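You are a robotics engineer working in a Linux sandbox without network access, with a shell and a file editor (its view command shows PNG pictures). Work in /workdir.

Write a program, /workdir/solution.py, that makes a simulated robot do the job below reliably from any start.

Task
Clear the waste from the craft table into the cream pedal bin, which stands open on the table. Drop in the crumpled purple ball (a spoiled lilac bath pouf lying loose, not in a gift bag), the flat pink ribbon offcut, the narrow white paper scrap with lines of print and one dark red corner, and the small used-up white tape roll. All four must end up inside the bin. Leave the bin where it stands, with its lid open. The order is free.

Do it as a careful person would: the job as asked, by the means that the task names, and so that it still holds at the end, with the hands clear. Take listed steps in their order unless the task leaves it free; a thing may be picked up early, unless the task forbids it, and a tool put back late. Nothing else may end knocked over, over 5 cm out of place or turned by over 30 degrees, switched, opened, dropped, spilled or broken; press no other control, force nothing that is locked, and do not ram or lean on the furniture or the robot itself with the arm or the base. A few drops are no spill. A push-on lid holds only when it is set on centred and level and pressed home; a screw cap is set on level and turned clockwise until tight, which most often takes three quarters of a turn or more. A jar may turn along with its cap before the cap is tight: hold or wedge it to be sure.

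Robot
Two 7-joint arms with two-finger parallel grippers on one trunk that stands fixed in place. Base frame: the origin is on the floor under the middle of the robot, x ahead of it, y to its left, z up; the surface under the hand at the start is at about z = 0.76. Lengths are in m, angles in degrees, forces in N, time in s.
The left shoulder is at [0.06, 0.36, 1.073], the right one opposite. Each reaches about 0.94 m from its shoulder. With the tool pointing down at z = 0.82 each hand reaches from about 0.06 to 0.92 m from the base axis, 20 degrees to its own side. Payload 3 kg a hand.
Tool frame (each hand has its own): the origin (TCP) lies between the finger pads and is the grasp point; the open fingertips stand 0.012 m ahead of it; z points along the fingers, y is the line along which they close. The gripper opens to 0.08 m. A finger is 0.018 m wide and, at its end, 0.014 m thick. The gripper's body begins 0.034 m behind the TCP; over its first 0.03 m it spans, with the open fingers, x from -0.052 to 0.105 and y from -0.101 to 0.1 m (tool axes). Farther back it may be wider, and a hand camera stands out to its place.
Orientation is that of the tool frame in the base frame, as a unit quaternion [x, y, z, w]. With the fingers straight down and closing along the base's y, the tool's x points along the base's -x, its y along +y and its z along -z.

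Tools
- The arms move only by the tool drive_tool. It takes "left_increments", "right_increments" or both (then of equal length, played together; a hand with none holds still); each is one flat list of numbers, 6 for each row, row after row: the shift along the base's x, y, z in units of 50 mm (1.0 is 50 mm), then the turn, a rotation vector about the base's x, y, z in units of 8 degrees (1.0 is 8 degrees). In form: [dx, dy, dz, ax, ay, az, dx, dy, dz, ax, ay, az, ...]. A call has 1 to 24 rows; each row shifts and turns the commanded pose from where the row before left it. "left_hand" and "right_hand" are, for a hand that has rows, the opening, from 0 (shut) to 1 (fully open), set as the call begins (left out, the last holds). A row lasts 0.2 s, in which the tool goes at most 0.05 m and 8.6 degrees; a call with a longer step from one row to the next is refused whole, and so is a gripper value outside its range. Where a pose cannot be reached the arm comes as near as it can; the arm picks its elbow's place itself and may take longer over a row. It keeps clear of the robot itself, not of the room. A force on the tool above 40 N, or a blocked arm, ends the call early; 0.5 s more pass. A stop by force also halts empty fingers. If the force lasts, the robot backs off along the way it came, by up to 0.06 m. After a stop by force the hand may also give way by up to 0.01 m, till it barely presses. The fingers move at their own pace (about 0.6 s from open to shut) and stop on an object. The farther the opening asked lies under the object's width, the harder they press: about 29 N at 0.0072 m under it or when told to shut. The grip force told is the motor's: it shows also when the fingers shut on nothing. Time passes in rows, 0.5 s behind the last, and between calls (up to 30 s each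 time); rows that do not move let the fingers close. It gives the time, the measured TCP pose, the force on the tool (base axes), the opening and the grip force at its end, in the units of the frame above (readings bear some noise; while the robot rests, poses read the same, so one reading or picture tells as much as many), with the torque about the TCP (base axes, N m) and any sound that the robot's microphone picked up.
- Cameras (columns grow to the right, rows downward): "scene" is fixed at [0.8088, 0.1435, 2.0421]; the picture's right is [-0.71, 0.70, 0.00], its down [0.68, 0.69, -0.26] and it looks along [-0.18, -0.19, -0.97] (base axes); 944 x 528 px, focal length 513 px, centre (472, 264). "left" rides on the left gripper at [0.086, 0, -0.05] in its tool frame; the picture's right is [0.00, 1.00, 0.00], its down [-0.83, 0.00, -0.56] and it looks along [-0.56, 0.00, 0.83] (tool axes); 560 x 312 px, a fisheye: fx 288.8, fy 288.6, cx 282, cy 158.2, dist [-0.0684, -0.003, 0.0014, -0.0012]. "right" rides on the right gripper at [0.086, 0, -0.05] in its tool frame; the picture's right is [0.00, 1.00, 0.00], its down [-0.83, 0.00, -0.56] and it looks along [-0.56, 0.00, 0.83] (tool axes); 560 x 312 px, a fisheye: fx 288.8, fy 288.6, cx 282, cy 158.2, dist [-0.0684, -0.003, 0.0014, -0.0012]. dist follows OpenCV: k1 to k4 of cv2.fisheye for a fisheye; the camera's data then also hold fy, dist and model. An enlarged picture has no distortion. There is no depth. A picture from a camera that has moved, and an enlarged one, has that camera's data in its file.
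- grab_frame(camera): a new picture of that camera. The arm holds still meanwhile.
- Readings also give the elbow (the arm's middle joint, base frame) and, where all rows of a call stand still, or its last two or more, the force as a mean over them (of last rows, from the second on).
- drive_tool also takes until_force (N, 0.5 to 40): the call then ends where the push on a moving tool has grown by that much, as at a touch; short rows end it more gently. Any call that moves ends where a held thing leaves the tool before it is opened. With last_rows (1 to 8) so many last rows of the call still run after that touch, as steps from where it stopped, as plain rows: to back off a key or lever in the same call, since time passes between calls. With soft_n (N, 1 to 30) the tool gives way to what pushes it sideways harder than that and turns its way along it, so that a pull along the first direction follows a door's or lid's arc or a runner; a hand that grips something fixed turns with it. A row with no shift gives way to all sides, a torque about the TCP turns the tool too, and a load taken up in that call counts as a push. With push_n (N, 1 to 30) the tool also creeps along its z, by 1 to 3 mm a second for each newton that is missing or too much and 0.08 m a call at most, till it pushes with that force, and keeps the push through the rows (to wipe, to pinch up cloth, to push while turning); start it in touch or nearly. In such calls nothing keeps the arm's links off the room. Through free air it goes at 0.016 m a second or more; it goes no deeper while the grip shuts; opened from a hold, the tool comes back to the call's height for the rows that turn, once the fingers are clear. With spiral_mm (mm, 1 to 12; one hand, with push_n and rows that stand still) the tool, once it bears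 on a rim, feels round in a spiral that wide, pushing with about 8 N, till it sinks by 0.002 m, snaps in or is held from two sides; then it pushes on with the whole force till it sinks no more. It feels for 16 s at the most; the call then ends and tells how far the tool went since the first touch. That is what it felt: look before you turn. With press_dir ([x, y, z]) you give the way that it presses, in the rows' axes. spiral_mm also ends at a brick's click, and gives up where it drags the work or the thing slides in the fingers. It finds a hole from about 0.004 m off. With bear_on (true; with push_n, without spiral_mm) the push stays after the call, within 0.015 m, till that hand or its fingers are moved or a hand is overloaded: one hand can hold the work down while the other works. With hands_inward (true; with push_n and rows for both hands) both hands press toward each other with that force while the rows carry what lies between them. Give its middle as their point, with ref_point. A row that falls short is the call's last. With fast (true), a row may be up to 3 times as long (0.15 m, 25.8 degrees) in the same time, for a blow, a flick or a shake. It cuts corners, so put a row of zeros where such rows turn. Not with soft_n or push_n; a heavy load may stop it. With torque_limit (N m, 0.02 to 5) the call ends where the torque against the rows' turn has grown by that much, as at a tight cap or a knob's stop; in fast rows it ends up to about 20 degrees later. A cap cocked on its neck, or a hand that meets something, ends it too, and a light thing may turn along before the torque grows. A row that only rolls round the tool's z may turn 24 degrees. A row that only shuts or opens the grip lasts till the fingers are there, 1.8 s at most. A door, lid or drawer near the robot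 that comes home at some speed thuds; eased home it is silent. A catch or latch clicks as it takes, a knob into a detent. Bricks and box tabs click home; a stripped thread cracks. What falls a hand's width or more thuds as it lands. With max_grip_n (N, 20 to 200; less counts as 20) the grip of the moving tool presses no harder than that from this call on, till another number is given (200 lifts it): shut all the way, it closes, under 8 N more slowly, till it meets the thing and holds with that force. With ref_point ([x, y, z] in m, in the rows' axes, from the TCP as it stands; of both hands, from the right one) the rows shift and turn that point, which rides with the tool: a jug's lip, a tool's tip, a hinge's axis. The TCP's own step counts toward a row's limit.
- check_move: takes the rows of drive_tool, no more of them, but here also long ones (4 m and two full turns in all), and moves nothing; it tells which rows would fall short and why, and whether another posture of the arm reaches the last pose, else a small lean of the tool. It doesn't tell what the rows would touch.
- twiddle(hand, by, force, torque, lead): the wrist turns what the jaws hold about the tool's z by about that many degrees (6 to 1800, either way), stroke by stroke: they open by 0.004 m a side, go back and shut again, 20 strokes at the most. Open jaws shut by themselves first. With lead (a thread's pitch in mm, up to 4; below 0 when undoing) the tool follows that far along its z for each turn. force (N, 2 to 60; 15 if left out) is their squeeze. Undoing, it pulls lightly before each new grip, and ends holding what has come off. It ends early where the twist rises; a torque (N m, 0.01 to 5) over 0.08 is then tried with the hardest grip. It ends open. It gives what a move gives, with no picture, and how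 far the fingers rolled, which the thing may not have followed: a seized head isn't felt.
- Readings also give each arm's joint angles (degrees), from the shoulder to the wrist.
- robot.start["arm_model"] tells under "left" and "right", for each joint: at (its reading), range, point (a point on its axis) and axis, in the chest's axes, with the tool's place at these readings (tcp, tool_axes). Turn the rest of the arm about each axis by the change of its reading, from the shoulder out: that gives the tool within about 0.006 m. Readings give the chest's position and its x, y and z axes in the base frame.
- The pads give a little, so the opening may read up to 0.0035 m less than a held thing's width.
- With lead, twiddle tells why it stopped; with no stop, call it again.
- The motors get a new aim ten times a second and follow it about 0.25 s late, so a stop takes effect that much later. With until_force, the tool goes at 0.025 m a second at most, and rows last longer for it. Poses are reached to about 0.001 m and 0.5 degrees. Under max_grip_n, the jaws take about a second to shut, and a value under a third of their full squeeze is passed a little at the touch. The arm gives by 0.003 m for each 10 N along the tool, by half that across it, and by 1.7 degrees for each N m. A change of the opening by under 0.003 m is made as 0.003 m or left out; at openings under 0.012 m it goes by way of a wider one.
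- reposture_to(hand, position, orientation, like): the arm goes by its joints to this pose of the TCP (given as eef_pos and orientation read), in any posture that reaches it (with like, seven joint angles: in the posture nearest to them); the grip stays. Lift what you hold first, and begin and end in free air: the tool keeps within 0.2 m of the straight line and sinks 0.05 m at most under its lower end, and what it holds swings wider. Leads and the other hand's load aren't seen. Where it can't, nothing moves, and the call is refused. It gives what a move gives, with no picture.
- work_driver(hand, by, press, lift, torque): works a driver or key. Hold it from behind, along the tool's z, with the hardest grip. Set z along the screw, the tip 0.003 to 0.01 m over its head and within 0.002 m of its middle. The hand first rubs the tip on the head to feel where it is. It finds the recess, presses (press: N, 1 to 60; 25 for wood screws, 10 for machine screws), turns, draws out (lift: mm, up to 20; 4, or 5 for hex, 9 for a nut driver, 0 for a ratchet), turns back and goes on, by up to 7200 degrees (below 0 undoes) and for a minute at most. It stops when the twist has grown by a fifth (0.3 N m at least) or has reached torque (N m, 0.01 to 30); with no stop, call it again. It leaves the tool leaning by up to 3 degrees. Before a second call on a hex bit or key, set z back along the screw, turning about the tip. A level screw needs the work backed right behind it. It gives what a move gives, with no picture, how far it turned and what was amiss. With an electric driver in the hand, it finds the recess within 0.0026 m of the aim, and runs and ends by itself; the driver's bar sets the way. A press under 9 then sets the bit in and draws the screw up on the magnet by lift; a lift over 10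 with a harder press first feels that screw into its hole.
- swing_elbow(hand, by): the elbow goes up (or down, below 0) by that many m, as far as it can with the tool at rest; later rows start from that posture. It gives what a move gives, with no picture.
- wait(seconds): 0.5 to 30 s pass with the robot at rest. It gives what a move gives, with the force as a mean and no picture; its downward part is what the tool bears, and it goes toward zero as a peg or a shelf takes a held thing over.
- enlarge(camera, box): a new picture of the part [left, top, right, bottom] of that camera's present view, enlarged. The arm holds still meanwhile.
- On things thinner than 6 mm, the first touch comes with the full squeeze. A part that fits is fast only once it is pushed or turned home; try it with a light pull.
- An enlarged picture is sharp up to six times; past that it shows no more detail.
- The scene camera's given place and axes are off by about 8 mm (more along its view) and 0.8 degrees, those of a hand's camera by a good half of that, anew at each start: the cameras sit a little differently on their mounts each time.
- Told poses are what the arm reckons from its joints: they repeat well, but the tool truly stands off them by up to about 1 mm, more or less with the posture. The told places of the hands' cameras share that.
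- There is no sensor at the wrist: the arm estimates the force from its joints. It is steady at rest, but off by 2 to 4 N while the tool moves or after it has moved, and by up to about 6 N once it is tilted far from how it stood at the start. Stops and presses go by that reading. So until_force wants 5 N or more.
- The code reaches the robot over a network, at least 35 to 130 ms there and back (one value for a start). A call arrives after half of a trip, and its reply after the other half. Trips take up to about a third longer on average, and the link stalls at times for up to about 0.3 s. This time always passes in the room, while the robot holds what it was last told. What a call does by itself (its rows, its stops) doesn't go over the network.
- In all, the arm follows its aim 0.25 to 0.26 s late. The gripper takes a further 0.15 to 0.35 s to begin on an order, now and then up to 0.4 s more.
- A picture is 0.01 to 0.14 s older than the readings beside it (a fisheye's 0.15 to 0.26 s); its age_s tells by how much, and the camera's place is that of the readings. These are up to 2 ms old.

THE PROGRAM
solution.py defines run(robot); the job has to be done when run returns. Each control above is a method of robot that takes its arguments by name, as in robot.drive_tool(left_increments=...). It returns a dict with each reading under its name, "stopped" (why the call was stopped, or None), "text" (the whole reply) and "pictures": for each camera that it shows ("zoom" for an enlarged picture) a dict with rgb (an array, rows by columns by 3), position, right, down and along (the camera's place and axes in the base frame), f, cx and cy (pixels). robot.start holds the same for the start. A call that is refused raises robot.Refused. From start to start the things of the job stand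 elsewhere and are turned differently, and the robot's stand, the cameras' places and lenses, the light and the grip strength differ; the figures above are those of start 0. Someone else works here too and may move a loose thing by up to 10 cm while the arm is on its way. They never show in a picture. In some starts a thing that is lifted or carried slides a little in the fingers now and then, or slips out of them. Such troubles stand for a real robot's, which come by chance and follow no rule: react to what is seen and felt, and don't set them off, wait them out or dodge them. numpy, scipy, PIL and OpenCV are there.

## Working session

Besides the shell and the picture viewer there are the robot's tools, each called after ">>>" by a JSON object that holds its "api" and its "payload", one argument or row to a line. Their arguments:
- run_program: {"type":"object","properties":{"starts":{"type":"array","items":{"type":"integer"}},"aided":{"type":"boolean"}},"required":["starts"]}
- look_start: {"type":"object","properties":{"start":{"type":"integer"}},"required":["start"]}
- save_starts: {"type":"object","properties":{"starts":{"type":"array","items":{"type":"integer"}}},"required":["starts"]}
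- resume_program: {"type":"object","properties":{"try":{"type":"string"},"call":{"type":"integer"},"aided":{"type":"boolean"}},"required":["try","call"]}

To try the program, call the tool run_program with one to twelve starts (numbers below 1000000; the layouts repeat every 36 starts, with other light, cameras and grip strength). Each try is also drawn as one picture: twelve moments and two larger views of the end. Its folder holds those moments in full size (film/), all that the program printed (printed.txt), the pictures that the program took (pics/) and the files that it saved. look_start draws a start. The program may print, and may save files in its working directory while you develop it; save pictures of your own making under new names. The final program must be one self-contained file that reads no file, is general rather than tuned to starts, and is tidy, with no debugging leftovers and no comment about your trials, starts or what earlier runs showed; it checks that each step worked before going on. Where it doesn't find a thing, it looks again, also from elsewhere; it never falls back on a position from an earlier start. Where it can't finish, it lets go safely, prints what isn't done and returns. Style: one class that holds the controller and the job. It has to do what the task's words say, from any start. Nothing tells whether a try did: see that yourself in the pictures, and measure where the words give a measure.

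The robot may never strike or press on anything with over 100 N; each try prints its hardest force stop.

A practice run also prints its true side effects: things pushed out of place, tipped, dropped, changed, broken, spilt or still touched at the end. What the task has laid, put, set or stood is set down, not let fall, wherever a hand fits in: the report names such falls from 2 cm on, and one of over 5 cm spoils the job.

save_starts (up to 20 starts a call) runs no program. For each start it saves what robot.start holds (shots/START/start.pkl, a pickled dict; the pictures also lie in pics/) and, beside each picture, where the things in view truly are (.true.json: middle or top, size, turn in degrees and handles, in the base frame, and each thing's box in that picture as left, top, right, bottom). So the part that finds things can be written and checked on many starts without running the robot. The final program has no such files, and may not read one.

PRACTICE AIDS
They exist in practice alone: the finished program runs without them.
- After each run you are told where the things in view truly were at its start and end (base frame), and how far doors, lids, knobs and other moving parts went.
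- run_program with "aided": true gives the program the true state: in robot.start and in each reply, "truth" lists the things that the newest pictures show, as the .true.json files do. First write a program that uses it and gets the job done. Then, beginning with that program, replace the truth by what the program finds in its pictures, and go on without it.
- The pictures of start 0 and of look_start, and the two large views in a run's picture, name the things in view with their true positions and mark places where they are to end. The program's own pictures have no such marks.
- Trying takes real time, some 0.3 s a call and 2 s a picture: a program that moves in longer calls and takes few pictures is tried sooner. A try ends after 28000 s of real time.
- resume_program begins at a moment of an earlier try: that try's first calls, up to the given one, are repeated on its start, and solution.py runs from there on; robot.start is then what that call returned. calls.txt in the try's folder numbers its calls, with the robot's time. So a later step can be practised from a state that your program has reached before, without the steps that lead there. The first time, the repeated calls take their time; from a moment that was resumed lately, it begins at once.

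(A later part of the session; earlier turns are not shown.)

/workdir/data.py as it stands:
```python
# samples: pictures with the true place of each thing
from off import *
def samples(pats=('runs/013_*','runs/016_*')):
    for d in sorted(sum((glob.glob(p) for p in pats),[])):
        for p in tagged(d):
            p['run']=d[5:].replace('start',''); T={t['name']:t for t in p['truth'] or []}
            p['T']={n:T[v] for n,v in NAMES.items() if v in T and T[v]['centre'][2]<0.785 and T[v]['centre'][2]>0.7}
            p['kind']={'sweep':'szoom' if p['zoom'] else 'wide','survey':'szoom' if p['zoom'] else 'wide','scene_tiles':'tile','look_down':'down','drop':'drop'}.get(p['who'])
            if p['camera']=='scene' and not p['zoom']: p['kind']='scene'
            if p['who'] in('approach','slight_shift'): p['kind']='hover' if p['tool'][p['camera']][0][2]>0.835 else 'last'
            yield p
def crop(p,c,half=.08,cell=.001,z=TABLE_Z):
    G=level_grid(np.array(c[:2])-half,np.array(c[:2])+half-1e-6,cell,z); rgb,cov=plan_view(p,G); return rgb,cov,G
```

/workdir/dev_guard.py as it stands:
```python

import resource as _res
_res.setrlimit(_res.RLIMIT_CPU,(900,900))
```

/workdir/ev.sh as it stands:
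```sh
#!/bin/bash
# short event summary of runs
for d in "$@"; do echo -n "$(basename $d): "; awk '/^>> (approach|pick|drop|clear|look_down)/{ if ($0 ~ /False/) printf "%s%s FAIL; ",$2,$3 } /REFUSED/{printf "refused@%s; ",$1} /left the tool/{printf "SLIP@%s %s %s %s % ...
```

```bash
cd /workdir; sed -n 880,1223p main.py
```

```text
                break
        return bool(self.readings["stopped"])

    def reposture(self, hand, joints):
        """Moves the arm a short way by its joints. Tells whether it came to that posture."""
        positions, axes = tool_pose(hand, joints)
        try:
            self.readings = self.robot.reposture_to(
                hand=hand, position=positions[0].tolist(), like=joints.tolist(),
                orientation=Rotation.from_matrix(axes[0]).as_quat().tolist())
        except self.robot.Refused:
            return False
        planned, reached = sphere_centres(hand, np.array([joints, self.joints(hand)]))
        return not self.readings["stopped"] and np.abs(planned - reached).max() < 0.04

    def follow(self, hand, route):
        """Goes along a route in short parts. Tells whether the arm got to its end."""
        for goal in route:
            start = self.joints(hand)
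            parts = np.linspace(start, goal, int(np.abs(goal - start).max() / 30) + 2)[1:]
            if not all(self.reposture(hand, joints) for joints in parts):
                return False
            self.trail[hand].append(goal)
        return True

    def travel(self, hand, goal, route=None, loaded=False):
        """Parks the other arm, then takes this one to a posture. Tells whether it got there."""
        if goal is not PARK and not self.travel(HANDS[hand == "right"], PARK):
            return False
        if joint_travel(self.joints(hand), goal) < (0.1 if goal is PARK else 0.003):
            return True
        for _ in range(3):
            route = route or self.plan_route(hand, self.joints(hand), goal, loaded)
            if route and self.follow(hand, route.stops):
                return True
            if loaded and self.readings["stopped"]:
                break
            route = None
        return False

    def park(self):
        for hand in HANDS:
            self.travel(hand, PARK)

    # ---- looking
    def picture(self, camera, box=None):
        if box is None:
            picture = self.robot.grab_frame(camera=camera)["pictures"][camera]
        else:
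            box = [int(side) for side in box]
            picture = self.robot.enlarge(camera=camera, box=box)["pictures"]["zoom"]
        picture["position"] = picture["position"] + self.shifts[camera] @ camera_axes(picture)
        return picture

    def carve(self, picture):
        """Lowers the height map wherever a hand's picture shows bare table."""
        expected = sample(self.scene, self.scene_bare, table_points(picture), False) > 0
        bare = bare_table(picture, bin_mask(picture, *self.bin), expected)
        self.heights = np.minimum(self.heights, column_heights(picture, bare))

    def sweep(self):
        """Wide and enlarged pictures of the table, taken by each hand from above the lid."""
        wide, close = [], []
        for hand in HANDS:
            for joints in SURVEY:
                self.follow(hand, [joints])
                wide.append(self.picture(hand))
                close += [self.picture(hand, (left, 10, left + 280, 290)) for left in (30, 250)]
            shift = camera_shift(wide[-3:], *self.pose(hand))
            self.shifts[hand] += shift
            for picture in wide[-3:] + close[-6:]:
                picture["position"] += shift @ camera_axes(picture)
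            self.follow(hand, [PARK])
        return wide, close

    def survey(self):
        """Finds the bin, maps what stands in the way and notes where the waste seems to lie."""
        for hand in HANDS:
            position = self.pose(hand)[0]
            self.drive(hand, np.r_[position[:2], max(position[2], SAFE_Z)], step=0.04, opening=OPEN)
        for hand in HANDS:
            self.follow(hand, [PARK])
        for _ in range(2):
            self.scene = self.picture("scene")
            wide, close = self.sweep()
            self.bin = locate_bin(self.scene, wide)
            if self.bin:
                break
        else:
            return False
        points, light = table_points(self.scene), tones(self.scene["rgb"])[..., 0]
        expected = ((np.linalg.norm(points[..., :2] - self.bin[0], axis=2) < 0.6)
                    & (light > np.percentile(light, 60)))
        hidden = bin_mask(self.scene, *self.bin)
        self.scene_bare = bare_table(self.scene, hidden, expected).astype(np.uint8)
        for picture in close:
            self.carve(picture)
        bare = self.heights == 0
        self.table_front = np.percentile(MAP[bare.argmax(0), 0, 0][bare.any(0)], 35)
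        self.update_field()
        tiles = self.scene_tiles()
        for name in THINGS:
            self.last_seen[name] = (self.likely_spots(name, tiles, 0.45)
                                    or self.likely_spots(name, tiles + close, 0.15))
        return True

    def scene_tiles(self):
        """Enlarged pictures that together show all of the table that the arms can reach."""
        self.park()
        height, width = self.scene["rgb"].shape[:2]
        x, y, _ = np.moveaxis(table_points(self.scene), -1, 0)
        reach = np.hypot(x - SHOULDER[0], np.abs(y) + SHOULDER[1])
        wanted = (x > self.table_front) & (reach < 0.95) & grow(self.scene_bare, 15)
        boxes = [(left, top, left + int(0.4 * width), top + int(0.4 * height))
                 for top in np.linspace(0, 0.6 * height, 3).astype(int)
                 for left in np.linspace(0, 0.6 * width, 3).astype(int)]
        return [self.picture("scene", box) for box in boxes
                if wanted[box[1]:box[3], box[0]:box[2]].mean() > 0.03]

    def find(self, name, pictures, least, near=None):
        """The places that look like the thing with at least this score, the likeliest first."""
        places = []
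        for picture in pictures:
            points = table_points(picture)[..., :2]
            low = np.maximum(points.min((0, 1)), (self.table_front - 0.02, MAP_LOW[1]))
            high = np.minimum(points.max((0, 1)), MAP_HIGH)
            if near is not None:
                low, high = np.maximum(low, near - 0.25), np.minimum(high, near + 0.25)
            plan = table_plan(picture, bin_mask(picture, *self.bin), low, high, THINGS[name].height)
            if plan:
                places += THINGS[name].find(plan)
        places.sort(key=lambda place: -place.score)
        return [place for place in places if place.score > least]

    def likely_spots(self, name, pictures, least):
        """Up to three spots, well apart, at which the pictures seem to show the thing."""
        spots = []
        for place in self.find(name, pictures, least):
            if all(np.linalg.norm(place.centre - spot) > 0.1 for spot in spots):
                spots.append(place.centre)
        return spots[:3]

    def look_down(self, name, spot):
        """The thing's place as either hand's camera shows it from above a spot, or None.

        After a search in vain, the camera comes nearer.
        """
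        target = np.r_[spot, TABLE_Z]

        def hidden(positions, axes):
            sight = np.linspace(target + [0, 0, 0.05], positions + axes @ CAMERA_PLACE, 12)
            return (np.maximum(0.08 - bin_distance(sight, *self.bin).min(0), 0) / 0.03) ** 2

        anchor = CAMERA_PLACE + max(0.55 - 0.1 * self.vain_searches[name], 0.35) * CAMERA_AXES[:, 2]
        views = [self.plan_pose(hand, target, 0, LOOK_LEEWAY, anchor, -CAMERA_TILT, hidden)
                 for hand in HANDS]
        for view in sorted(filter(None, views), key=lambda view: view.cost):
            if self.travel(view.hand, view.joints):
                picture = self.picture(view.hand, (142, 16, 422, 296))
                self.carve(picture)
                places = self.find(name, [picture], 0.4, spot)
                if places:
                    return places[0]
        return None

    def spots_to_try(self, name):
        """Where the thing was last seen; after that, where ever wider looks suggest it."""
        yield from self.last_seen[name]
        yield from self.likely_spots(name, self.scene_tiles(), 0.15)
        self.park()
        yield from self.likely_spots(name, self.sweep()[1], 0.15)

    def locate(self, name):
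        """The thing's place as seen from above, or None."""
        for spot in self.spots_to_try(name):
            place = self.look_down(name, spot)
            if place:
                self.last_seen[name], self.vain_searches[name] = [place.centre], 0
                return place
        self.last_seen[name] = []
        self.vain_searches[name] += 1
        return None

    # ---- the job
    def plan_pick(self, name, place, hand):
        """A grasp with the route from it to where the hand lets go over the bin, or None."""
        thing = THINGS[name]
        grasp = self.plan_pose(hand, np.r_[place.centre, TABLE_Z + 0.002], place.angle + thing.yaw,
                               thing.leeway, hover=HOVER)
        mouth = np.r_[self.bin[0], RIM_Z + 0.01]
        release = grasp and self.plan_pose(hand, mouth, 0, DROP_LEEWAY, loaded=True)
        carry = release and self.plan_route(hand, grasp.joints, release.joints, loaded=True)
        if not carry:
            return None
        grasp.carry, grasp.cost = carry, grasp.cost + release.cost + carry.cost
        return grasp

    def plan_slide(self, name, place, hand):
        """A touch on top of the thing with a shift that brings it to more open table, or None."""
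        top = np.r_[place.centre, TABLE_Z + THINGS[name].height]
        touch = self.plan_pose(hand, top, 0, SLIDE_LEEWAY, hover=HOVER)
        if touch is None:
            return None
        shifts = 0.1 * np.c_[heading(np.arange(0, 360, 10)), np.zeros(36)]
        reach = np.linalg.norm((top + shifts) * MIRROR[hand] - SHOULDER, axis=1)
        costs = 100 * (np.maximum(reach - 0.75, 0)
                       - self.openness(top + shifts) - self.openness(top + shifts / 2))
        axes, joints = np.tile(touch.axes, (36, 1, 1)), np.tile(touch.joints, (36, 1))
        for step in (*np.linspace(shifts / 4, shifts, 4), shifts - HOVER * touch.way):
            joints, reached = solve_joints(hand, touch.position + step, axes, joints)
            room = self.rooms(hand, joints).min(1)
            costs += np.where(reached & (room > LEAST_ROOM), crowding(room), np.inf)
        touch.shift, touch.cost = shifts[costs.argmin()], touch.cost + costs.min()
        return touch if np.isfinite(touch.cost) else None

    def slight_shift(self, name, hand, centre, most):
        """How far the hand's camera shows the thing off `centre`; None if it isn't that near.

        A thing that was missed there before, and that a look from above has since found in the
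        same place, is only hard to see from close by.
        """
        for place in self.find(name, [self.picture(hand)], 0.02, centre):
            if np.linalg.norm(place.centre - centre) < most:
                return place.centre - centre
        if any(np.linalg.norm(spot - centre) < 0.012 for spot in self.missed):
            return np.zeros(2)
        self.missed.append(centre)
        return None

    def approach(self, name, place, plan, opening):
        """Brings the fingers to just over a thing and aims them. Tells whether it's still there."""
        hand = plan.hand
        if not self.travel(hand, plan.joints):
            return False
        shift = self.slight_shift(name, hand, place.centre, 0.018)
        if shift is None:
            return False
        plan.position[:2] += shift
        self.drive(hand, plan.position - HOVER * plan.way, plan.axes, opening=opening)
        stopped = self.drive(hand, plan.position - LAST_LOOK * plan.way, plan.axes, step=0.012)
        if not stopped and self.slight_shift(name, hand, place.centre + shift, 0.01) is not None:
            return True
        self.drive(hand, plan.position - HOVER * plan.way, opening=OPEN)
        return False

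    def slide(self, name, place):
        """Moves a thing that can't be gripped where it lies, by a light press of shut fingers."""
        touch = cheapest(self.plan_slide(name, place, hand) for hand in HANDS)
        if not (touch and self.approach(name, place, touch, OPEN)):
            return
        hand = touch.hand
        self.drive(hand, rows=5, opening=0)
        self.drive(hand, touch.position + 0.02 * touch.way, touch.axes, step=0.003, until_force=5)
        self.drive(hand, rows=6, **PRESS)
        self.drive(hand, self.pose(hand)[0] + touch.shift, step=0.005, **PRESS)
        self.drive(hand, self.pose(hand)[0] - HOVER * touch.way)
        self.drive(hand, rows=4, opening=OPEN)
        self.last_seen[name] = [place.centre + touch.shift[:2]]

    def holds(self, name, hand):
        return self.gap(hand) > THINGS[name].grip * 1.02 + SHUT

    def pick(self, name, grasp):
        """Lowers the fingertips to the table, grips and lifts. Tells whether the thing came up."""
        thing, hand, way = THINGS[name], grasp.hand, grasp.way
        self.drive(hand, grasp.position - 0.006 * way, grasp.axes, step=0.004, until_force=6)
        for force in (5, 8):
            self.drive(hand, grasp.position + 0.008 * way, grasp.axes, step=0.0015,
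                       until_force=force)
            landed = self.pose(hand)[0][2] < grasp.position[2] + 0.005
            if landed:
                break
        if landed and thing.grip:
            self.drive(hand, self.pose(hand)[0] + [0, 0, 0.0005], rows=5, opening=thing.grip)
        elif landed:        # a flat thing is pinched up from the table
            self.drive(hand, rows=3, **PRESS)
            self.drive(hand, rows=8, opening=0, **PRESS)
        self.drive(hand, grasp.position - HOVER * way, opening=thing.grip if landed else None)
        if landed and self.holds(name, hand):
            return True
        self.drive(hand, grasp.position - HOVER * way, rows=4, opening=OPEN)
        return False

    def drop(self, name, grasp):
        """Carries the thing over the bin and lets it go. Tells whether it left the hand there.

        If the hand can't get there, the thing is set down where it came from.
        """
        hand = grasp.hand
        there = self.travel(hand, grasp.carry.stops[-1], grasp.carry, loaded=True)
        if not there and self.holds(name, hand) and self.travel(hand, grasp.joints, loaded=True):
            self.drive(hand, grasp.position, grasp.axes, step=0.005, until_force=5)
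            self.drive(hand, rows=4, opening=OPEN)
            self.drive(hand, grasp.position - HOVER * grasp.way)
        held = self.holds(name, hand)
        self.drive(hand, rows=6, opening=OPEN)
        if not (there and held):
            self.last_seen[name] = [self.pose(hand)[0][:2]]
            return False
        self.drive(hand, rows=6, opening=0)
        empty = self.gap(hand) < SHUT
        self.drive(hand, rows=4, opening=OPEN)
        return empty

    def clear(self, name):
        """One try at putting a thing into the bin. Tells whether it worked."""
        place = self.locate(name)
        if place is None:
            return False
        self.update_field(place)
        grasp = cheapest(self.plan_pick(name, place, hand) for hand in HANDS)
        if grasp is None:
            self.slide(name, place)
            return False
        return (self.approach(name, place, grasp, THINGS[name].opening)
                and self.pick(name, grasp) and self.drop(name, grasp))

    def still_on_table(self):
        """The names of the things that a fresh look finds on the table."""
        tiles = self.scene_tiles()
        for name in THINGS:
            self.last_seen[name] = self.likely_spots(name, tiles, 0.4)
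        return [name for name in THINGS
                if any(self.look_down(name, spot) for spot in self.last_seen[name])]

    def run(self):
        if not self.survey():
            print("Not done: the bin was not found, so all the waste is still on the table.")
            return
        left = list(THINGS)
        for _ in range(MOST_ROUNDS):
            left = [name for name in left if not self.clear(name)] or self.still_on_table()
            if all(self.vain_searches[name] >= MOST_SEARCHES for name in left):
                break
        self.park()
        for name in left:
            why = "can't be found" if self.vain_searches[name] else "is still on the table"
            print(f"Not done: the {name} {why}.")
        if not left:
            print("All four things were dropped into the bin, and none is seen on the table.")


def run(robot):
    TableClearer(robot).run()
```

```bash
cd /workdir; bash ev.sh runs/022_*; cat runs/022_start77/printed.txt; ls runs/022_start77 runs/022_start77/pics | head -80; grep -n "^>>\|left the tool" runs/022_start77/log.txt | cut -c1-220 | head -100
```

```text
022_start72: cpu 35
022_start73: SLIP@112 [ 0.454 -0.019 0.849]; pick('pouf', FAIL; clear('pouf', FAIL; cpu 53
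022_start74: noroute; pick('ribbon', FAIL; clear('ribbon', FAIL; noroute; room0.011@114; room0.010@115; room0.009@116; room0.009@117; approach('tape', FAIL; clear('tape', FAIL; noroute; cpu 65
022_start75: approach('tape', FAIL; clear('tape', FAIL; approach('tape', FAIL; clear('tape', FAIL; cpu 54
022_start76: cpu 45
022_start77: SLIP@98 [ 0.632 -0.228 0.872]; drop('pouf', FAIL; clear('pouf', FAIL; approach('tape', FAIL; clear('tape', FAIL; SLIP@182 [ 0.687 -0.226 0.978]; drop('pouf', FAIL; clear('pouf', FAIL; look_down('pouf', FAIL; clear('pouf', FAIL; clear('pouf', FAIL; clear('pouf', FAIL; clear('pouf', FAIL; clear('pouf', FAIL; clear('pouf', FAIL; clear('pouf', FAIL; clear('pouf', FAIL; clear('pouf', FAIL; clear('pouf', FAIL; cpu 80
022_start78: cpu 34
022_start79: noroute; noroute; SLIP@176 [0.699 0.37 0.839] q; pick('tape', FAIL; clear('tape', FAIL; cpu 57
022_start80: noroute; room0.010@128; room0.010@129; approach('tape', FAIL; clear('tape', FAIL; cpu 50
022_start81: noroute; cpu 44
022_start82: room0.007@67; room0.001@69; room0.001@70; room0.001@71; room0.001@72; cpu 43
022_start83: cpu 41
Not done: the pouf is still on the table.
runs/022_start77:
calls.txt
film
film.png
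heights.npy
log.txt
meta.json
pics
printed.txt
solution.py

runs/022_start77/pics:
000_left.json
000_left.png
000_right.json
000_right.png
000_scene.json
000_scene.png
012_scene.json
012_scene.png
015_right.json
015_right.png
016_zoom.json
016_zoom.png
017_zoom.json
017_zoom.png
021_right.json
021_right.png
022_zoom.json
022_zoom.png
023_zoom.json
023_zoom.png
026_right.json
026_right.png
027_zoom.json
027_zoom.png
028_zoom.json
028_zoom.png
037_left.json
037_left.png
038_zoom.json
038_zoom.png
039_zoom.json
039_zoom.png
043_left.json
043_left.png
044_zoom.json
044_zoom.png
045_zoom.json
045_zoom.png
049_left.json
049_left.png
050_zoom.json
050_zoom.png
051_zoom.json
051_zoom.png
057_zoom.json
057_zoom.png
059_zoom.json
059_zoom.png
060_zoom.json
060_zoom.png
061_zoom.json
061_zoom.png
062_zoom.json
062_zoom.png
063_zoom.json
063_zoom.png
064_zoom.json
064_zoom.png
065_zoom.json
065_zoom.png
066_zoom.json
066_zoom.png
074_zoom.json
074_zoom.png
078_right.json
078_right.png
081_right.json
081_right.png
58:>> find ('ribbon', 9, [(array([ 0.796, -0.187]), 144, 1.0), (array([ 0.797, -0.187]), 144, 1.0), (array([ 0.796, -0.187]), 144, 1.0), (array([ 0.797, -0.187]), 144, 1.0)])
59:>> find ('pouf', 9, [(array([ 0.61 , -0.291]), 85, 1.0), (array([ 0.609, -0.291]), 84, 1.0), (array([ 0.609, -0.292]), 84, 1.0), (array([ 0.609, -0.292]), 83, 1.0)])
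60:>> find ('paper', 9, [(array([ 0.789, -0.324]), 16, 1.0), (array([ 0.789, -0.324]), 16, 1.0)])
61:>> find ('tape', 9, [(array([0.741, 0.279]), 0, 0.81), (array([0.741, 0.279]), 0, 0.61)])
62:>> survey ((array([0.585, 0.095]), np.float64(99.0)), np.float64(0.3925000000000003), {'ribbon': [array([ 0.796, -0.187])], 'pouf': [array([ 0.61 , -0.291])], 'paper': [array([ 0.789, -0.324])], 'tape': [array([0.741,
63:>> plan_pose ('right', 'cost 1.2 tilt 35', array([ 0.745, -0.194,  1.222]), array([   9.,    9.,    7.,   97.,  -20.,   44., -145.]))
64:>> plan_pose ('left', 'cost 1.8 tilt 36', array([ 0.737, -0.149,  1.195]), array([  34.,   40.,    8.,   54.,  -18.,   51., -154.]))
65:>> plan_route ('right', 1, np.float64(1.2))
72:>> find ('ribbon', 1, [(array([ 0.791, -0.164]), 145, 1.0), (array([ 0.79 , -0.165]), 146, 1.0), (array([ 0.79 , -0.164]), 145, 1.0), (array([ 0.791, -0.165]), 144, 0.98)])
73:>> look_down ('ribbon', array([ 0.796, -0.187]), True)
74:>> plan_pose ('right', 'cost 0.5 tilt 0', array([ 0.79 , -0.164,  0.774]), array([  10.,   52.,    7.,   70.,   -7.,   58., -128.]))
75:>> plan_pose ('right', 'cost 0.5 tilt 5', array([0.586, 0.091, 1.134]), array([  38.,   24.,    2.,   77.,    4.,   76., -118.]))
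76:>> plan_route ('right', 4, np.float64(6.8))
77:>> plan_pose None
78:>> plan_route ('right', 1, np.float64(1.0))
82:>> find ('ribbon', 1, [(array([ 0.791, -0.167]), 147, 1.0), (array([ 0.793, -0.167]), 146, 1.0), (array([ 0.792, -0.167]), 147, 1.0), (array([ 0.794, -0.174]), 171, 0.3)])
83:>> slight_shift ('ribbon', array([ 0.001, -0.003]))
87:>> find ('ribbon', 1, [(array([ 0.79 , -0.165]), 145, 1.0), (array([ 0.791, -0.164]), 145, 1.0), (array([ 0.791, -0.164]), 143, 1.0), (array([ 0.79 , -0.164]), 144, 1.0)])
88:>> slight_shift ('ribbon', array([-0.001,  0.003]))
89:>> approach ('ribbon', True)
95:>> pick ('ribbon', True)
103:>> drop ('ribbon', True)
104:>> clear ('ribbon', True)
105:>> plan_pose ('right', 'cost 0.4 tilt 34', array([ 0.628, -0.248,  1.214]), array([ 14.,  16.,  10.,  77., -30., 107., -56.]))
106:>> plan_pose ('left', 'cost 1.6 tilt 34', array([ 0.573, -0.267,  1.238]), array([  48.,   32.,    8.,   60.,  -18.,   57., -155.]))
107:>> plan_route ('right', 2, np.float64(0.5))
113:>> find ('pouf', 1, [(array([ 0.603, -0.267]), 88, 1.0), (array([ 0.603, -0.267]), 87, 1.0), (array([ 0.602, -0.268]), 86, 1.0), (array([ 0.604, -0.266]), 89, 1.0)])
114:>> look_down ('pouf', array([ 0.61 , -0.291]), True)
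115:>> plan_pose ('right', 'cost 0.5 tilt 0', array([ 0.603, -0.267,  0.774]), array([ 11.,  20.,  -1., 127.,   1.,  33., -79.]))
116:>> plan_pose ('right', 'cost 0.3 tilt 2', array([0.587, 0.094, 1.131]), array([ 33.,  27.,   9.,  73.,  -2.,  80., -29.]))
117:>> plan_route ('right', 5, np.float64(7.7))
118:>> plan_pose ('left', 'cost 6.4 tilt 15', array([ 0.603, -0.264,  0.774]), array([ 53.,  61., -12.,  59.,  26.,  53., -57.]))
119:>> plan_pose ('left', 'cost 1.3 tilt 7', array([0.589, 0.089, 1.131]), array([11., 11., 18., 95., -3., 82., -7.]))
120:>> plan_route ('left', 4, np.float64(8.7))
121:>> plan_route ('right', 1, np.float64(0.9))
126:>> find ('pouf', 1, [(array([ 0.603, -0.27 ]), 93, 1.0), (array([ 0.602, -0.27 ]), 93, 1.0), (array([ 0.603, -0.27 ]), 93, 1.0), (array([ 0.602, -0.27 ]), 94, 1.0)])
127:>> slight_shift ('pouf', array([-0.   , -0.003]))
131:>> find ('pouf', 1, [(array([ 0.602, -0.271]), 97, 1.0), (array([ 0.601, -0.268]), 98, 1.0), (array([ 0.601, -0.268]), 98, 1.0), (array([ 0.602, -0.268]), 97, 0.99)])
132:>> slight_shift ('pouf', array([-0.001, -0.001]))
133:>> approach ('pouf', True)
138:>> pick ('pouf', True)
139:98 repos r t135.3 [ 0.632 -0.228  0.872] q [ 12  25   2 114  -3  47 -89] dq [-1  0  1  0 -1  0  1] F [ 0.5 -0.1  0.5] gap 0.0608 room 0.076  stopped (right hand): the held thing left the tool; the commanded pose is n
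141:>> drop ('pouf', False)
142:>> clear ('pouf', False)
143:>> plan_pose ('right', 'cost 0.3 tilt 35', array([ 0.745, -0.311,  1.224]), array([  10.,    5.,   -4.,  102.,  -14.,   41., -157.]))
144:>> plan_pose ('left', 'cost 2.8 tilt 44', array([ 0.711, -0.227,  1.196]), array([  39.,   45.,    6.,   51.,  -11.,   41., -167.]))
145:>> plan_route ('right', 2, np.float64(0.6))
150:>> find ('paper', 1, [(array([ 0.781, -0.302]), 16, 1.0)])
151:>> look_down ('paper', array([ 0.789, -0.324]), True)
152:>> plan_pose ('right', 'cost 7.8 tilt 25', array([ 0.777, -0.294,  0.773]), array([ 38.,  49., -32.,  89.,  -2.,  45.,  89.]))
153:>> plan_pose ('right', 'cost 0.6 tilt 6', array([0.585, 0.093, 1.128]), array([31., 23., 11., 81., -1., 72., -0.]))
154:>> plan_route ('right', 4, np.float64(7.9))
155:>> plan_pose None
156:>> plan_route ('right', 3, np.float64(1.4))
167:>> find ('paper', 1, [(array([ 0.783, -0.303]), 18, 1.0)])
168:>> slight_shift ('paper', array([ 0.002, -0.001]))
172:>> find ('paper', 1, [(array([ 0.783, -0.301]), 18, 0.83), (array([ 0.781, -0.54 ]), 86, 0.04), (array([ 0.986, -0.434]), 120, 0.04)])
173:>> slight_shift ('paper', array([-0.   ,  0.001]))
174:>> approach ('paper', True)
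180:>> pick ('paper', True)
190:>> drop ('paper', True)
191:>> clear ('paper', True)
192:>> plan_pose ('right', 'cost 3.5 tilt 39', array([0.73 , 0.135, 1.236]), array([  13.,   40.,   38.,   58.,  -21.,   50., -166.]))
193:>> plan_pose ('left', 'cost 1.4 tilt 37', array([0.752, 0.36 , 1.215]), array([-11.,  28.,   1.,  64.,  36.,  93.,  88.]))
194:>> plan_route ('right', 2, np.float64(1.5))
200:>> plan_route ('left', 1, np.float64(1.0))
205:>> find ('tape', 1, [(array([0.742, 0.298]), 0, 1.0)])
206:>> look_down ('tape', array([0.741, 0.279]), True)
207:>> plan_pose None
208:>> plan_pose ('left', 'cost 6.0 tilt 15', array([0.74 , 0.3  , 0.774]), array([ -55.,   62.,   65.,  105.,  -64.,   46., -187.]))
209:>> plan_pose ('left', 'cost 0.7 tilt 8', array([0.587, 0.095, 1.13 ]), array([ 8., 11., 21., 95., -7., 83., -6.]))
210:>> plan_route ('left', 5, np.float64(20.5))
211:>> plan_route ('left', 3, np.float64(1.9))
224:>> find ('tape', 1, [(array([0.74, 0.3 ]), 0, 1.0), (array([0.618, 0.291]), 0, 0.28), (array([0.742, 0.42 ]), 0, 0.21), (array([0.59 , 0.305]), 0, 0.16)])
225:>> slight_shift ('tape', array([-0.003,  0.003]))
229:>> find ('tape', 1, [(array([0.71, 0.34]), 0, 0.49), (array([0.937, 0.344]), 0, 0.17), (array([0.656, 0.288]), 0, 0.05)])
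230:>> slight_shift ('tape', None)
232:>> approach ('tape', False)
233:>> clear ('tape', False)
234:>> plan_pose ('right', 'cost 1.0 tilt 34', array([ 0.634, -0.272,  1.221]), array([-29.,   7.,  28.,  92.,  30.,  89.,  76.]))
235:>> plan_pose ('left', 'cost 1.3 tilt 34', array([ 0.597, -0.194,  1.208]), array([  33.,   24.,   19.,   78.,  -29.,   51., -138.]))
236:>> plan_route ('left', 2, np.float64(2.0))
245:>> plan_route ('right', 1, np.float64(0.8))
250:>> find ('pouf', 1, [(array([ 0.591, -0.287]), 46, 1.0), (array([ 0.591, -0.287]), 46, 1.0), (array([ 0.59 , -0.287]), 45, 1.0), (array([ 0.592, -0.287]), 48, 1.0)])
251:>> look_down ('pouf', array([ 0.632, -0.228]), True)
252:>> plan_pose ('right', 'cost 0.6 tilt 0', array([ 0.591, -0.287,  0.774]), array([ -5.,  18.,  13., 130.,  -7.,  32., -33.]))
253:>> plan_pose ('right', 'cost 0.8 tilt 4', array([0.585, 0.095, 1.125]), array([35., 28.,  8., 71., -0., 83., -6.]))
254:>> plan_route ('right', 5, np.float64(7.2))
255:>> plan_pose None
256:>> plan_route ('right', 2, np.float64(0.9))
263:>> find ('pouf', 1, [(array([ 0.59 , -0.283]), 54, 0.72), (array([ 0.59 , -0.282]), 53, 0.69), (array([ 0.589, -0.284]), 58, 0.69), (array([ 0.591, -0.282]), 54, 0.67)])
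264:>> slight_shift ('pouf', array([-0.001,  0.004]))
268:>> find ('pouf', 1, [(array([ 0.591, -0.281]), 56, 0.88), (array([ 0.591, -0.281]), 56, 0.84), (array([ 0.591, -0.281]), 57, 0.84), (array([ 0.59 , -0.281]), 56, 0.81)])
269:>> slight_shift ('pouf', array([0.001, 0.001]))
270:>> approach ('pouf', True)
275:>> pick ('pouf', True)
277:182 repos r t274.1 [ 0.687 -0.226  0.978] q [ 12  22   0 102  -2  57 -33] dq [0 0 1 0 0 0 0] F [-0.5  0.4  0.1] gap 0.0611 room 0.069  stopped (right hand): the held thing left the tool; the commanded pose is now the
279:>> drop ('pouf', False)
280:>> clear ('pouf', False)
281:>> plan_pose ('right', 'cost 3.7 tilt 41', array([0.723, 0.135, 1.22 ]), array([  40.,   31.,   -5.,   68.,   15.,   41., -182.]))
```

```bash
cd /workdir; sed -n 281,420p runs/022_start77/log.txt | grep "^>>" | cut -c1-230; ls runs/022_start77/pics | tail -30; cat t29.py t30.py pv.py off.py
```

```text
>> plan_pose ('right', 'cost 3.7 tilt 41', array([0.723, 0.135, 1.22 ]), array([  40.,   31.,   -5.,   68.,   15.,   41., -182.]))
>> plan_pose ('left', 'cost 1.6 tilt 40', array([0.742, 0.39 , 1.216]), array([-32.,  25.,  25.,  71.,  29.,  86.,  91.]))
>> plan_route ('right', 2, np.float64(1.3))
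>> plan_route ('left', 1, np.float64(0.9))
>> find ('tape', 1, [(array([0.711, 0.341]), 0, 1.0)])
>> look_down ('tape', array([0.742, 0.298]), True)
>> plan_pose None
>> plan_pose ('left', 'cost 2.0 tilt 8', array([0.71 , 0.343, 0.774]), array([-53.,  52.,  59., 107., -53.,  48., -14.]))
>> plan_pose ('left', 'cost 0.8 tilt 5', array([0.586, 0.092, 1.128]), array([ 28.,   8.,   1., 100.,  -4.,  76.,  70.]))
>> plan_route ('left', 7, np.float64(19.9))
>> plan_route ('left', 2, np.float64(1.3))
>> find ('tape', 1, [(array([0.708, 0.344]), 0, 0.89), (array([0.512, 0.305]), 0, 0.09), (array([0.718, 0.178]), 0, 0.08), (array([0.882, 0.336]), 0, 0.02)])
>> slight_shift ('tape', array([-0.003,  0.003]))
>> find ('tape', 1, [(array([0.71 , 0.343]), 0, 0.49), (array([0.72 , 0.179]), 0, 0.1), (array([0.711, 0.205]), 0, 0.1), (array([0.797, 0.366]), 0, 0.06)])
>> slight_shift ('tape', array([ 0.001, -0.001]))
>> approach ('tape', True)
>> pick ('tape', True)
>> drop ('tape', True)
>> clear ('tape', True)
>> plan_pose ('right', 'cost 1.1 tilt 35', array([ 0.675, -0.268,  1.231]), array([-10.,  10.,   9.,  88.,  33.,  84.,  85.]))
>> plan_pose ('left', 'cost 0.7 tilt 35', array([ 0.661, -0.195,  1.221]), array([  41.,   32.,    3.,   64.,   -7.,   49., -169.]))
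>> plan_route ('left', 2, np.float64(0.9))
>> find ('pouf', 1, [])
>> plan_route ('left', 2, np.float64(1.6))
>> plan_route ('right', 1, np.float64(0.9))
>> find ('pouf', 1, [])
>> look_down ('pouf', array([ 0.687, -0.226]), False)
>> plan_route ('right', 1, np.float64(0.9))
>> find ('pouf', 9, [(array([ 0.716, -0.543]), 72, 1.0), (array([ 0.715, -0.543]), 72, 1.0), (array([ 0.716, -0.542]), 72, 1.0), (array([ 0.717, -0.542]), 73, 1.0)])
>> plan_pose ('right', 'cost 1.0 tilt 35', array([ 0.701, -0.496,  1.219]), array([ -6.,  10.,   3.,  90., -36.,  72., -97.]))
>> plan_pose ('left', 'cost 5.7 tilt 51', array([ 0.592, -0.357,  1.21 ]), array([  56.,   47.,   -6.,   49.,    4.,   34., -178.]))
>> plan_route ('right', 1, np.float64(1.0))
>> find ('pouf', 1, [(array([ 0.708, -0.515]), 75, 1.0), (array([ 0.708, -0.516]), 74, 1.0), (array([ 0.707, -0.516]), 73, 1.0), (array([ 0.709, -0.515]), 76, 1.0)])
>> look_down ('pouf', array([ 0.716, -0.543]), True)
>> plan_pose None
>> plan_pose None
>> plan_pose None
>> plan_slide None
>> plan_pose None
>> plan_slide None
>> clear ('pouf', False)
>> plan_pose ('right', 'cost 0.1 tilt 36', array([ 0.694, -0.455,  1.217]), array([ -4.,   8.,   5.,  94., -37.,  73., -93.]))
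>> plan_pose ('left', 'cost 4.6 tilt 47', array([ 0.593, -0.362,  1.161]), array([  48.,   50.,   10.,   50.,  -13.,   34., -173.]))
>> plan_route ('right', 1, np.float64(0.1))
>> find ('pouf', 1, [(array([ 0.709, -0.514]), 75, 1.0), (array([ 0.708, -0.515]), 74, 1.0), (array([ 0.709, -0.514]), 76, 1.0), (array([ 0.71 , -0.514]), 76, 1.0)])
>> look_down ('pouf', array([ 0.708, -0.515]), True)
>> plan_pose None
>> plan_pose None
>> plan_pose None
>> plan_slide None
>> plan_pose None
>> plan_slide None
>> clear ('pouf', False)
>> plan_pose ('right', 'cost 0.3 tilt 33', array([ 0.691, -0.489,  1.218]), array([  -1.,    3.,   -4.,  101.,  -31.,   59., -116.]))
>> plan_pose ('left', 'cost 5.1 tilt 49', array([ 0.585, -0.361,  1.178]), array([  67.,   49.,  -23.,   52.,   17.,   33., -175.]))
>> plan_route ('right', 1, np.float64(0.2))
>> find ('pouf', 1, [(array([ 0.708, -0.516]), 74, 1.0), (array([ 0.707, -0.517]), 73, 1.0), (array([ 0.708, -0.516]), 75, 1.0), (array([ 0.708, -0.516]), 76, 1.0)])
>> look_down ('pouf', array([ 0.709, -0.514]), True)
>> plan_pose None
>> plan_pose None
>> plan_pose None
>> plan_slide None
>> plan_pose None
285_zoom.json
285_zoom.png
286_zoom.json
286_zoom.png
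287_zoom.json
287_zoom.png
288_zoom.json
288_zoom.png
289_zoom.json
289_zoom.png
294_zoom.json
294_zoom.png
296_zoom.json
296_zoom.png
298_zoom.json
298_zoom.png
301_zoom.json
301_zoom.png
303_zoom.json
303_zoom.png
305_zoom.json
305_zoom.png
307_zoom.json
307_zoom.png
309_zoom.json
309_zoom.png
311_zoom.json
311_zoom.png
314_zoom.json
314_zoom.png
from off import *
import dev_guard
cases=[]
for d in sorted(glob.glob('runs/018_*')+glob.glob('runs/019_start50')):
    Ls=open(d+'/log.txt').read().split('\n'); seen=set()
    for i,l in enumerate(Ls):
        if l.startswith(">> look_down ('pouf'") and 'True' in l and Ls[i+1]==Ls[i+2]=='>> plan_pose None':
            m=re.search(r'array\(\[(.*?)\]\), (-?\d+)',Ls[i-1]); c=np.array(m[1].split(','),float)
            if not seen: cases.append((d,c,float(m[2]))); seen.add(1)
pickle.dump(cases,open('v/stuck.pkl','wb')); ims=[]
for d,c,a in cases:
    print(d,c,a); J=world(d); Ls=json.load(open(d+'/meta.json')); F=sorted(glob.glob(d+'/pics/*.png'),key=lambda f:int(f.split('/')[-1].split('_')[0]))[3:]
    k=[k for k,m in enumerate(Ls) if m['who']=='look_down' and m['name']=='pouf'][-1]; p=loadpic(F[k])
    G=level_grid(c-.25,c+.25-1e-6,.00125,TABLE_Z); rgb,_=plan_view(p,G)
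    h=field_values(J.heights,G); hm=cv2.applyColorMap((h/.36*255).astype(np.uint8),cv2.COLORMAP_TURBO); hm[bin_distance(G+[0,0,.03],*J.bin)<0.003]=255
    cv2.ellipse(hm,(200,200),(38,28),90-a,0,360,(255,255,255),1)
    ims.append(np.vstack([rgb[...,::-1],hm]))
cv2.imwrite('v/a.png',np.hstack(ims))
from off import *
import dev_guard
for d,c,a in pickle.load(open('v/stuck.pkl','rb')):
    J=world(d); pl=SimpleNamespace(centre=c,angle=a,length=.1,width=.07); J.update_field(pl)
    for h in HANDS:
        t=J.plan_slide('pouf',pl,h); print(d[5:],c,h,t and (round(t.cost,1),t.room,t.offsets,t.shift))
        if t:
            p2=SimpleNamespace(centre=c+t.shift[:2],angle=a,length=.1,width=.07)
            print('     then',[bool(J.plan_pose(hh,np.r_[p2.centre,TABLE_Z+.002],a+da,THINGS['pouf'].leeway,hover=HOVER)) for hh in HANDS for da in (-30,0,30)])
# picture, plan views and cue values: pv.py run:num:name ...
from data import *
import sys
ims=[]
def spy(*cues):
    v=L0(*cues); spy.last=[(round(float(c[0]),4),round(float(L0(c)),2)) for c in cues]; return v
L0=g['likeness']; g['likeness']=spy
for a in sys.argv[1:]:
    run,num,name=a.split(':'); d='runs/'+run.replace('_','_start'); J=world(d)
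    p=[p for p in samples((d,)) if p['file'].split('/')[-1].split('_')[0]==num][0]
    if p['camera']=='scene': c=J.places[name].centre
    elif p['zoom']: c=table_points(p)[p['rgb'].shape[0]//2,p['rgb'].shape[1]//2,:2]
    else:
        A=Rotation.from_quat(p['tool'][p['camera']][1]).as_matrix(); o=np.array(p['tool'][p['camera']][0]); c=(o+A[:,2]*(o[2]-.772)/-A[2,2])[:2]
    plan=table_plan(p,bin_mask(p,*J.bin),c-.2,c+.2,THINGS[name].height)
    C=[(f,spy.last) for f in THINGS[name].find(plan)]
    for f,cu in sorted([x for x in C if np.linalg.norm(x[0].centre-c)<.07],key=lambda x:-x[0].score)[:2]: print(a,(f.centre-c).round(3),round(f.angle),round(f.score,2),[(k,*x) for k,x in enumerate(cu) if x[1]<.9])
    im=p['rgb'][...,::-1]; im=cv2.resize(im,None,fx=320/im.shape[0],fy=320/im.shape[0],interpolation=cv2.INTER_AREA)
    row=[np.pad(im,((0,0),(0,max(0,580-im.shape[1])),(0,0)))]+[np.dstack([np.clip(v[:320,:320]+128,0,255).astype(np.uint8)]*3) for v in(plan.tint[...,0]*300,(plan.tint[...,1]+plan.tint[...,2])*800,plan.tint[...,2]*1200)]
    ims.append(np.hstack(row))
mont(ims,1,'v/a.png')
# offline planning harness
from util import *
import time
g=lib(); globals().update(g); np.set_printoptions(precision=3,suppress=True,linewidth=200)
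exec(open('dev_aid.py').read().split('def _find')[0])
NAMES={'ribbon':'ribbon offcut','pouf':'packed bath pouf','paper':'paper scrap','tape':'tape roll'}
def world(d):
    s=int(d.split('start')[-1])
    l=[x for x in open(d+'/log.txt') if x.startswith('>> survey')][0]
    m=re.search(r'array\(\[(.*?)\]\), np.float64\((.*?)\)\), np.float64\((.*?)\)',l)
    J=TableClearer(SimpleNamespace(start={h+'_joint angles':PARK for h in HANDS}))
    J.bin=(np.array(m[1].split(','),float),np.radians(float(m[2]))); J.table_front=float(m[3]); J.heights=np.load(d+'/heights.npy')
    T=truth(s); J.places={n:true_place(n,T[v]) for n,v in NAMES.items() if v in T}; J.update_field()
    return J
```

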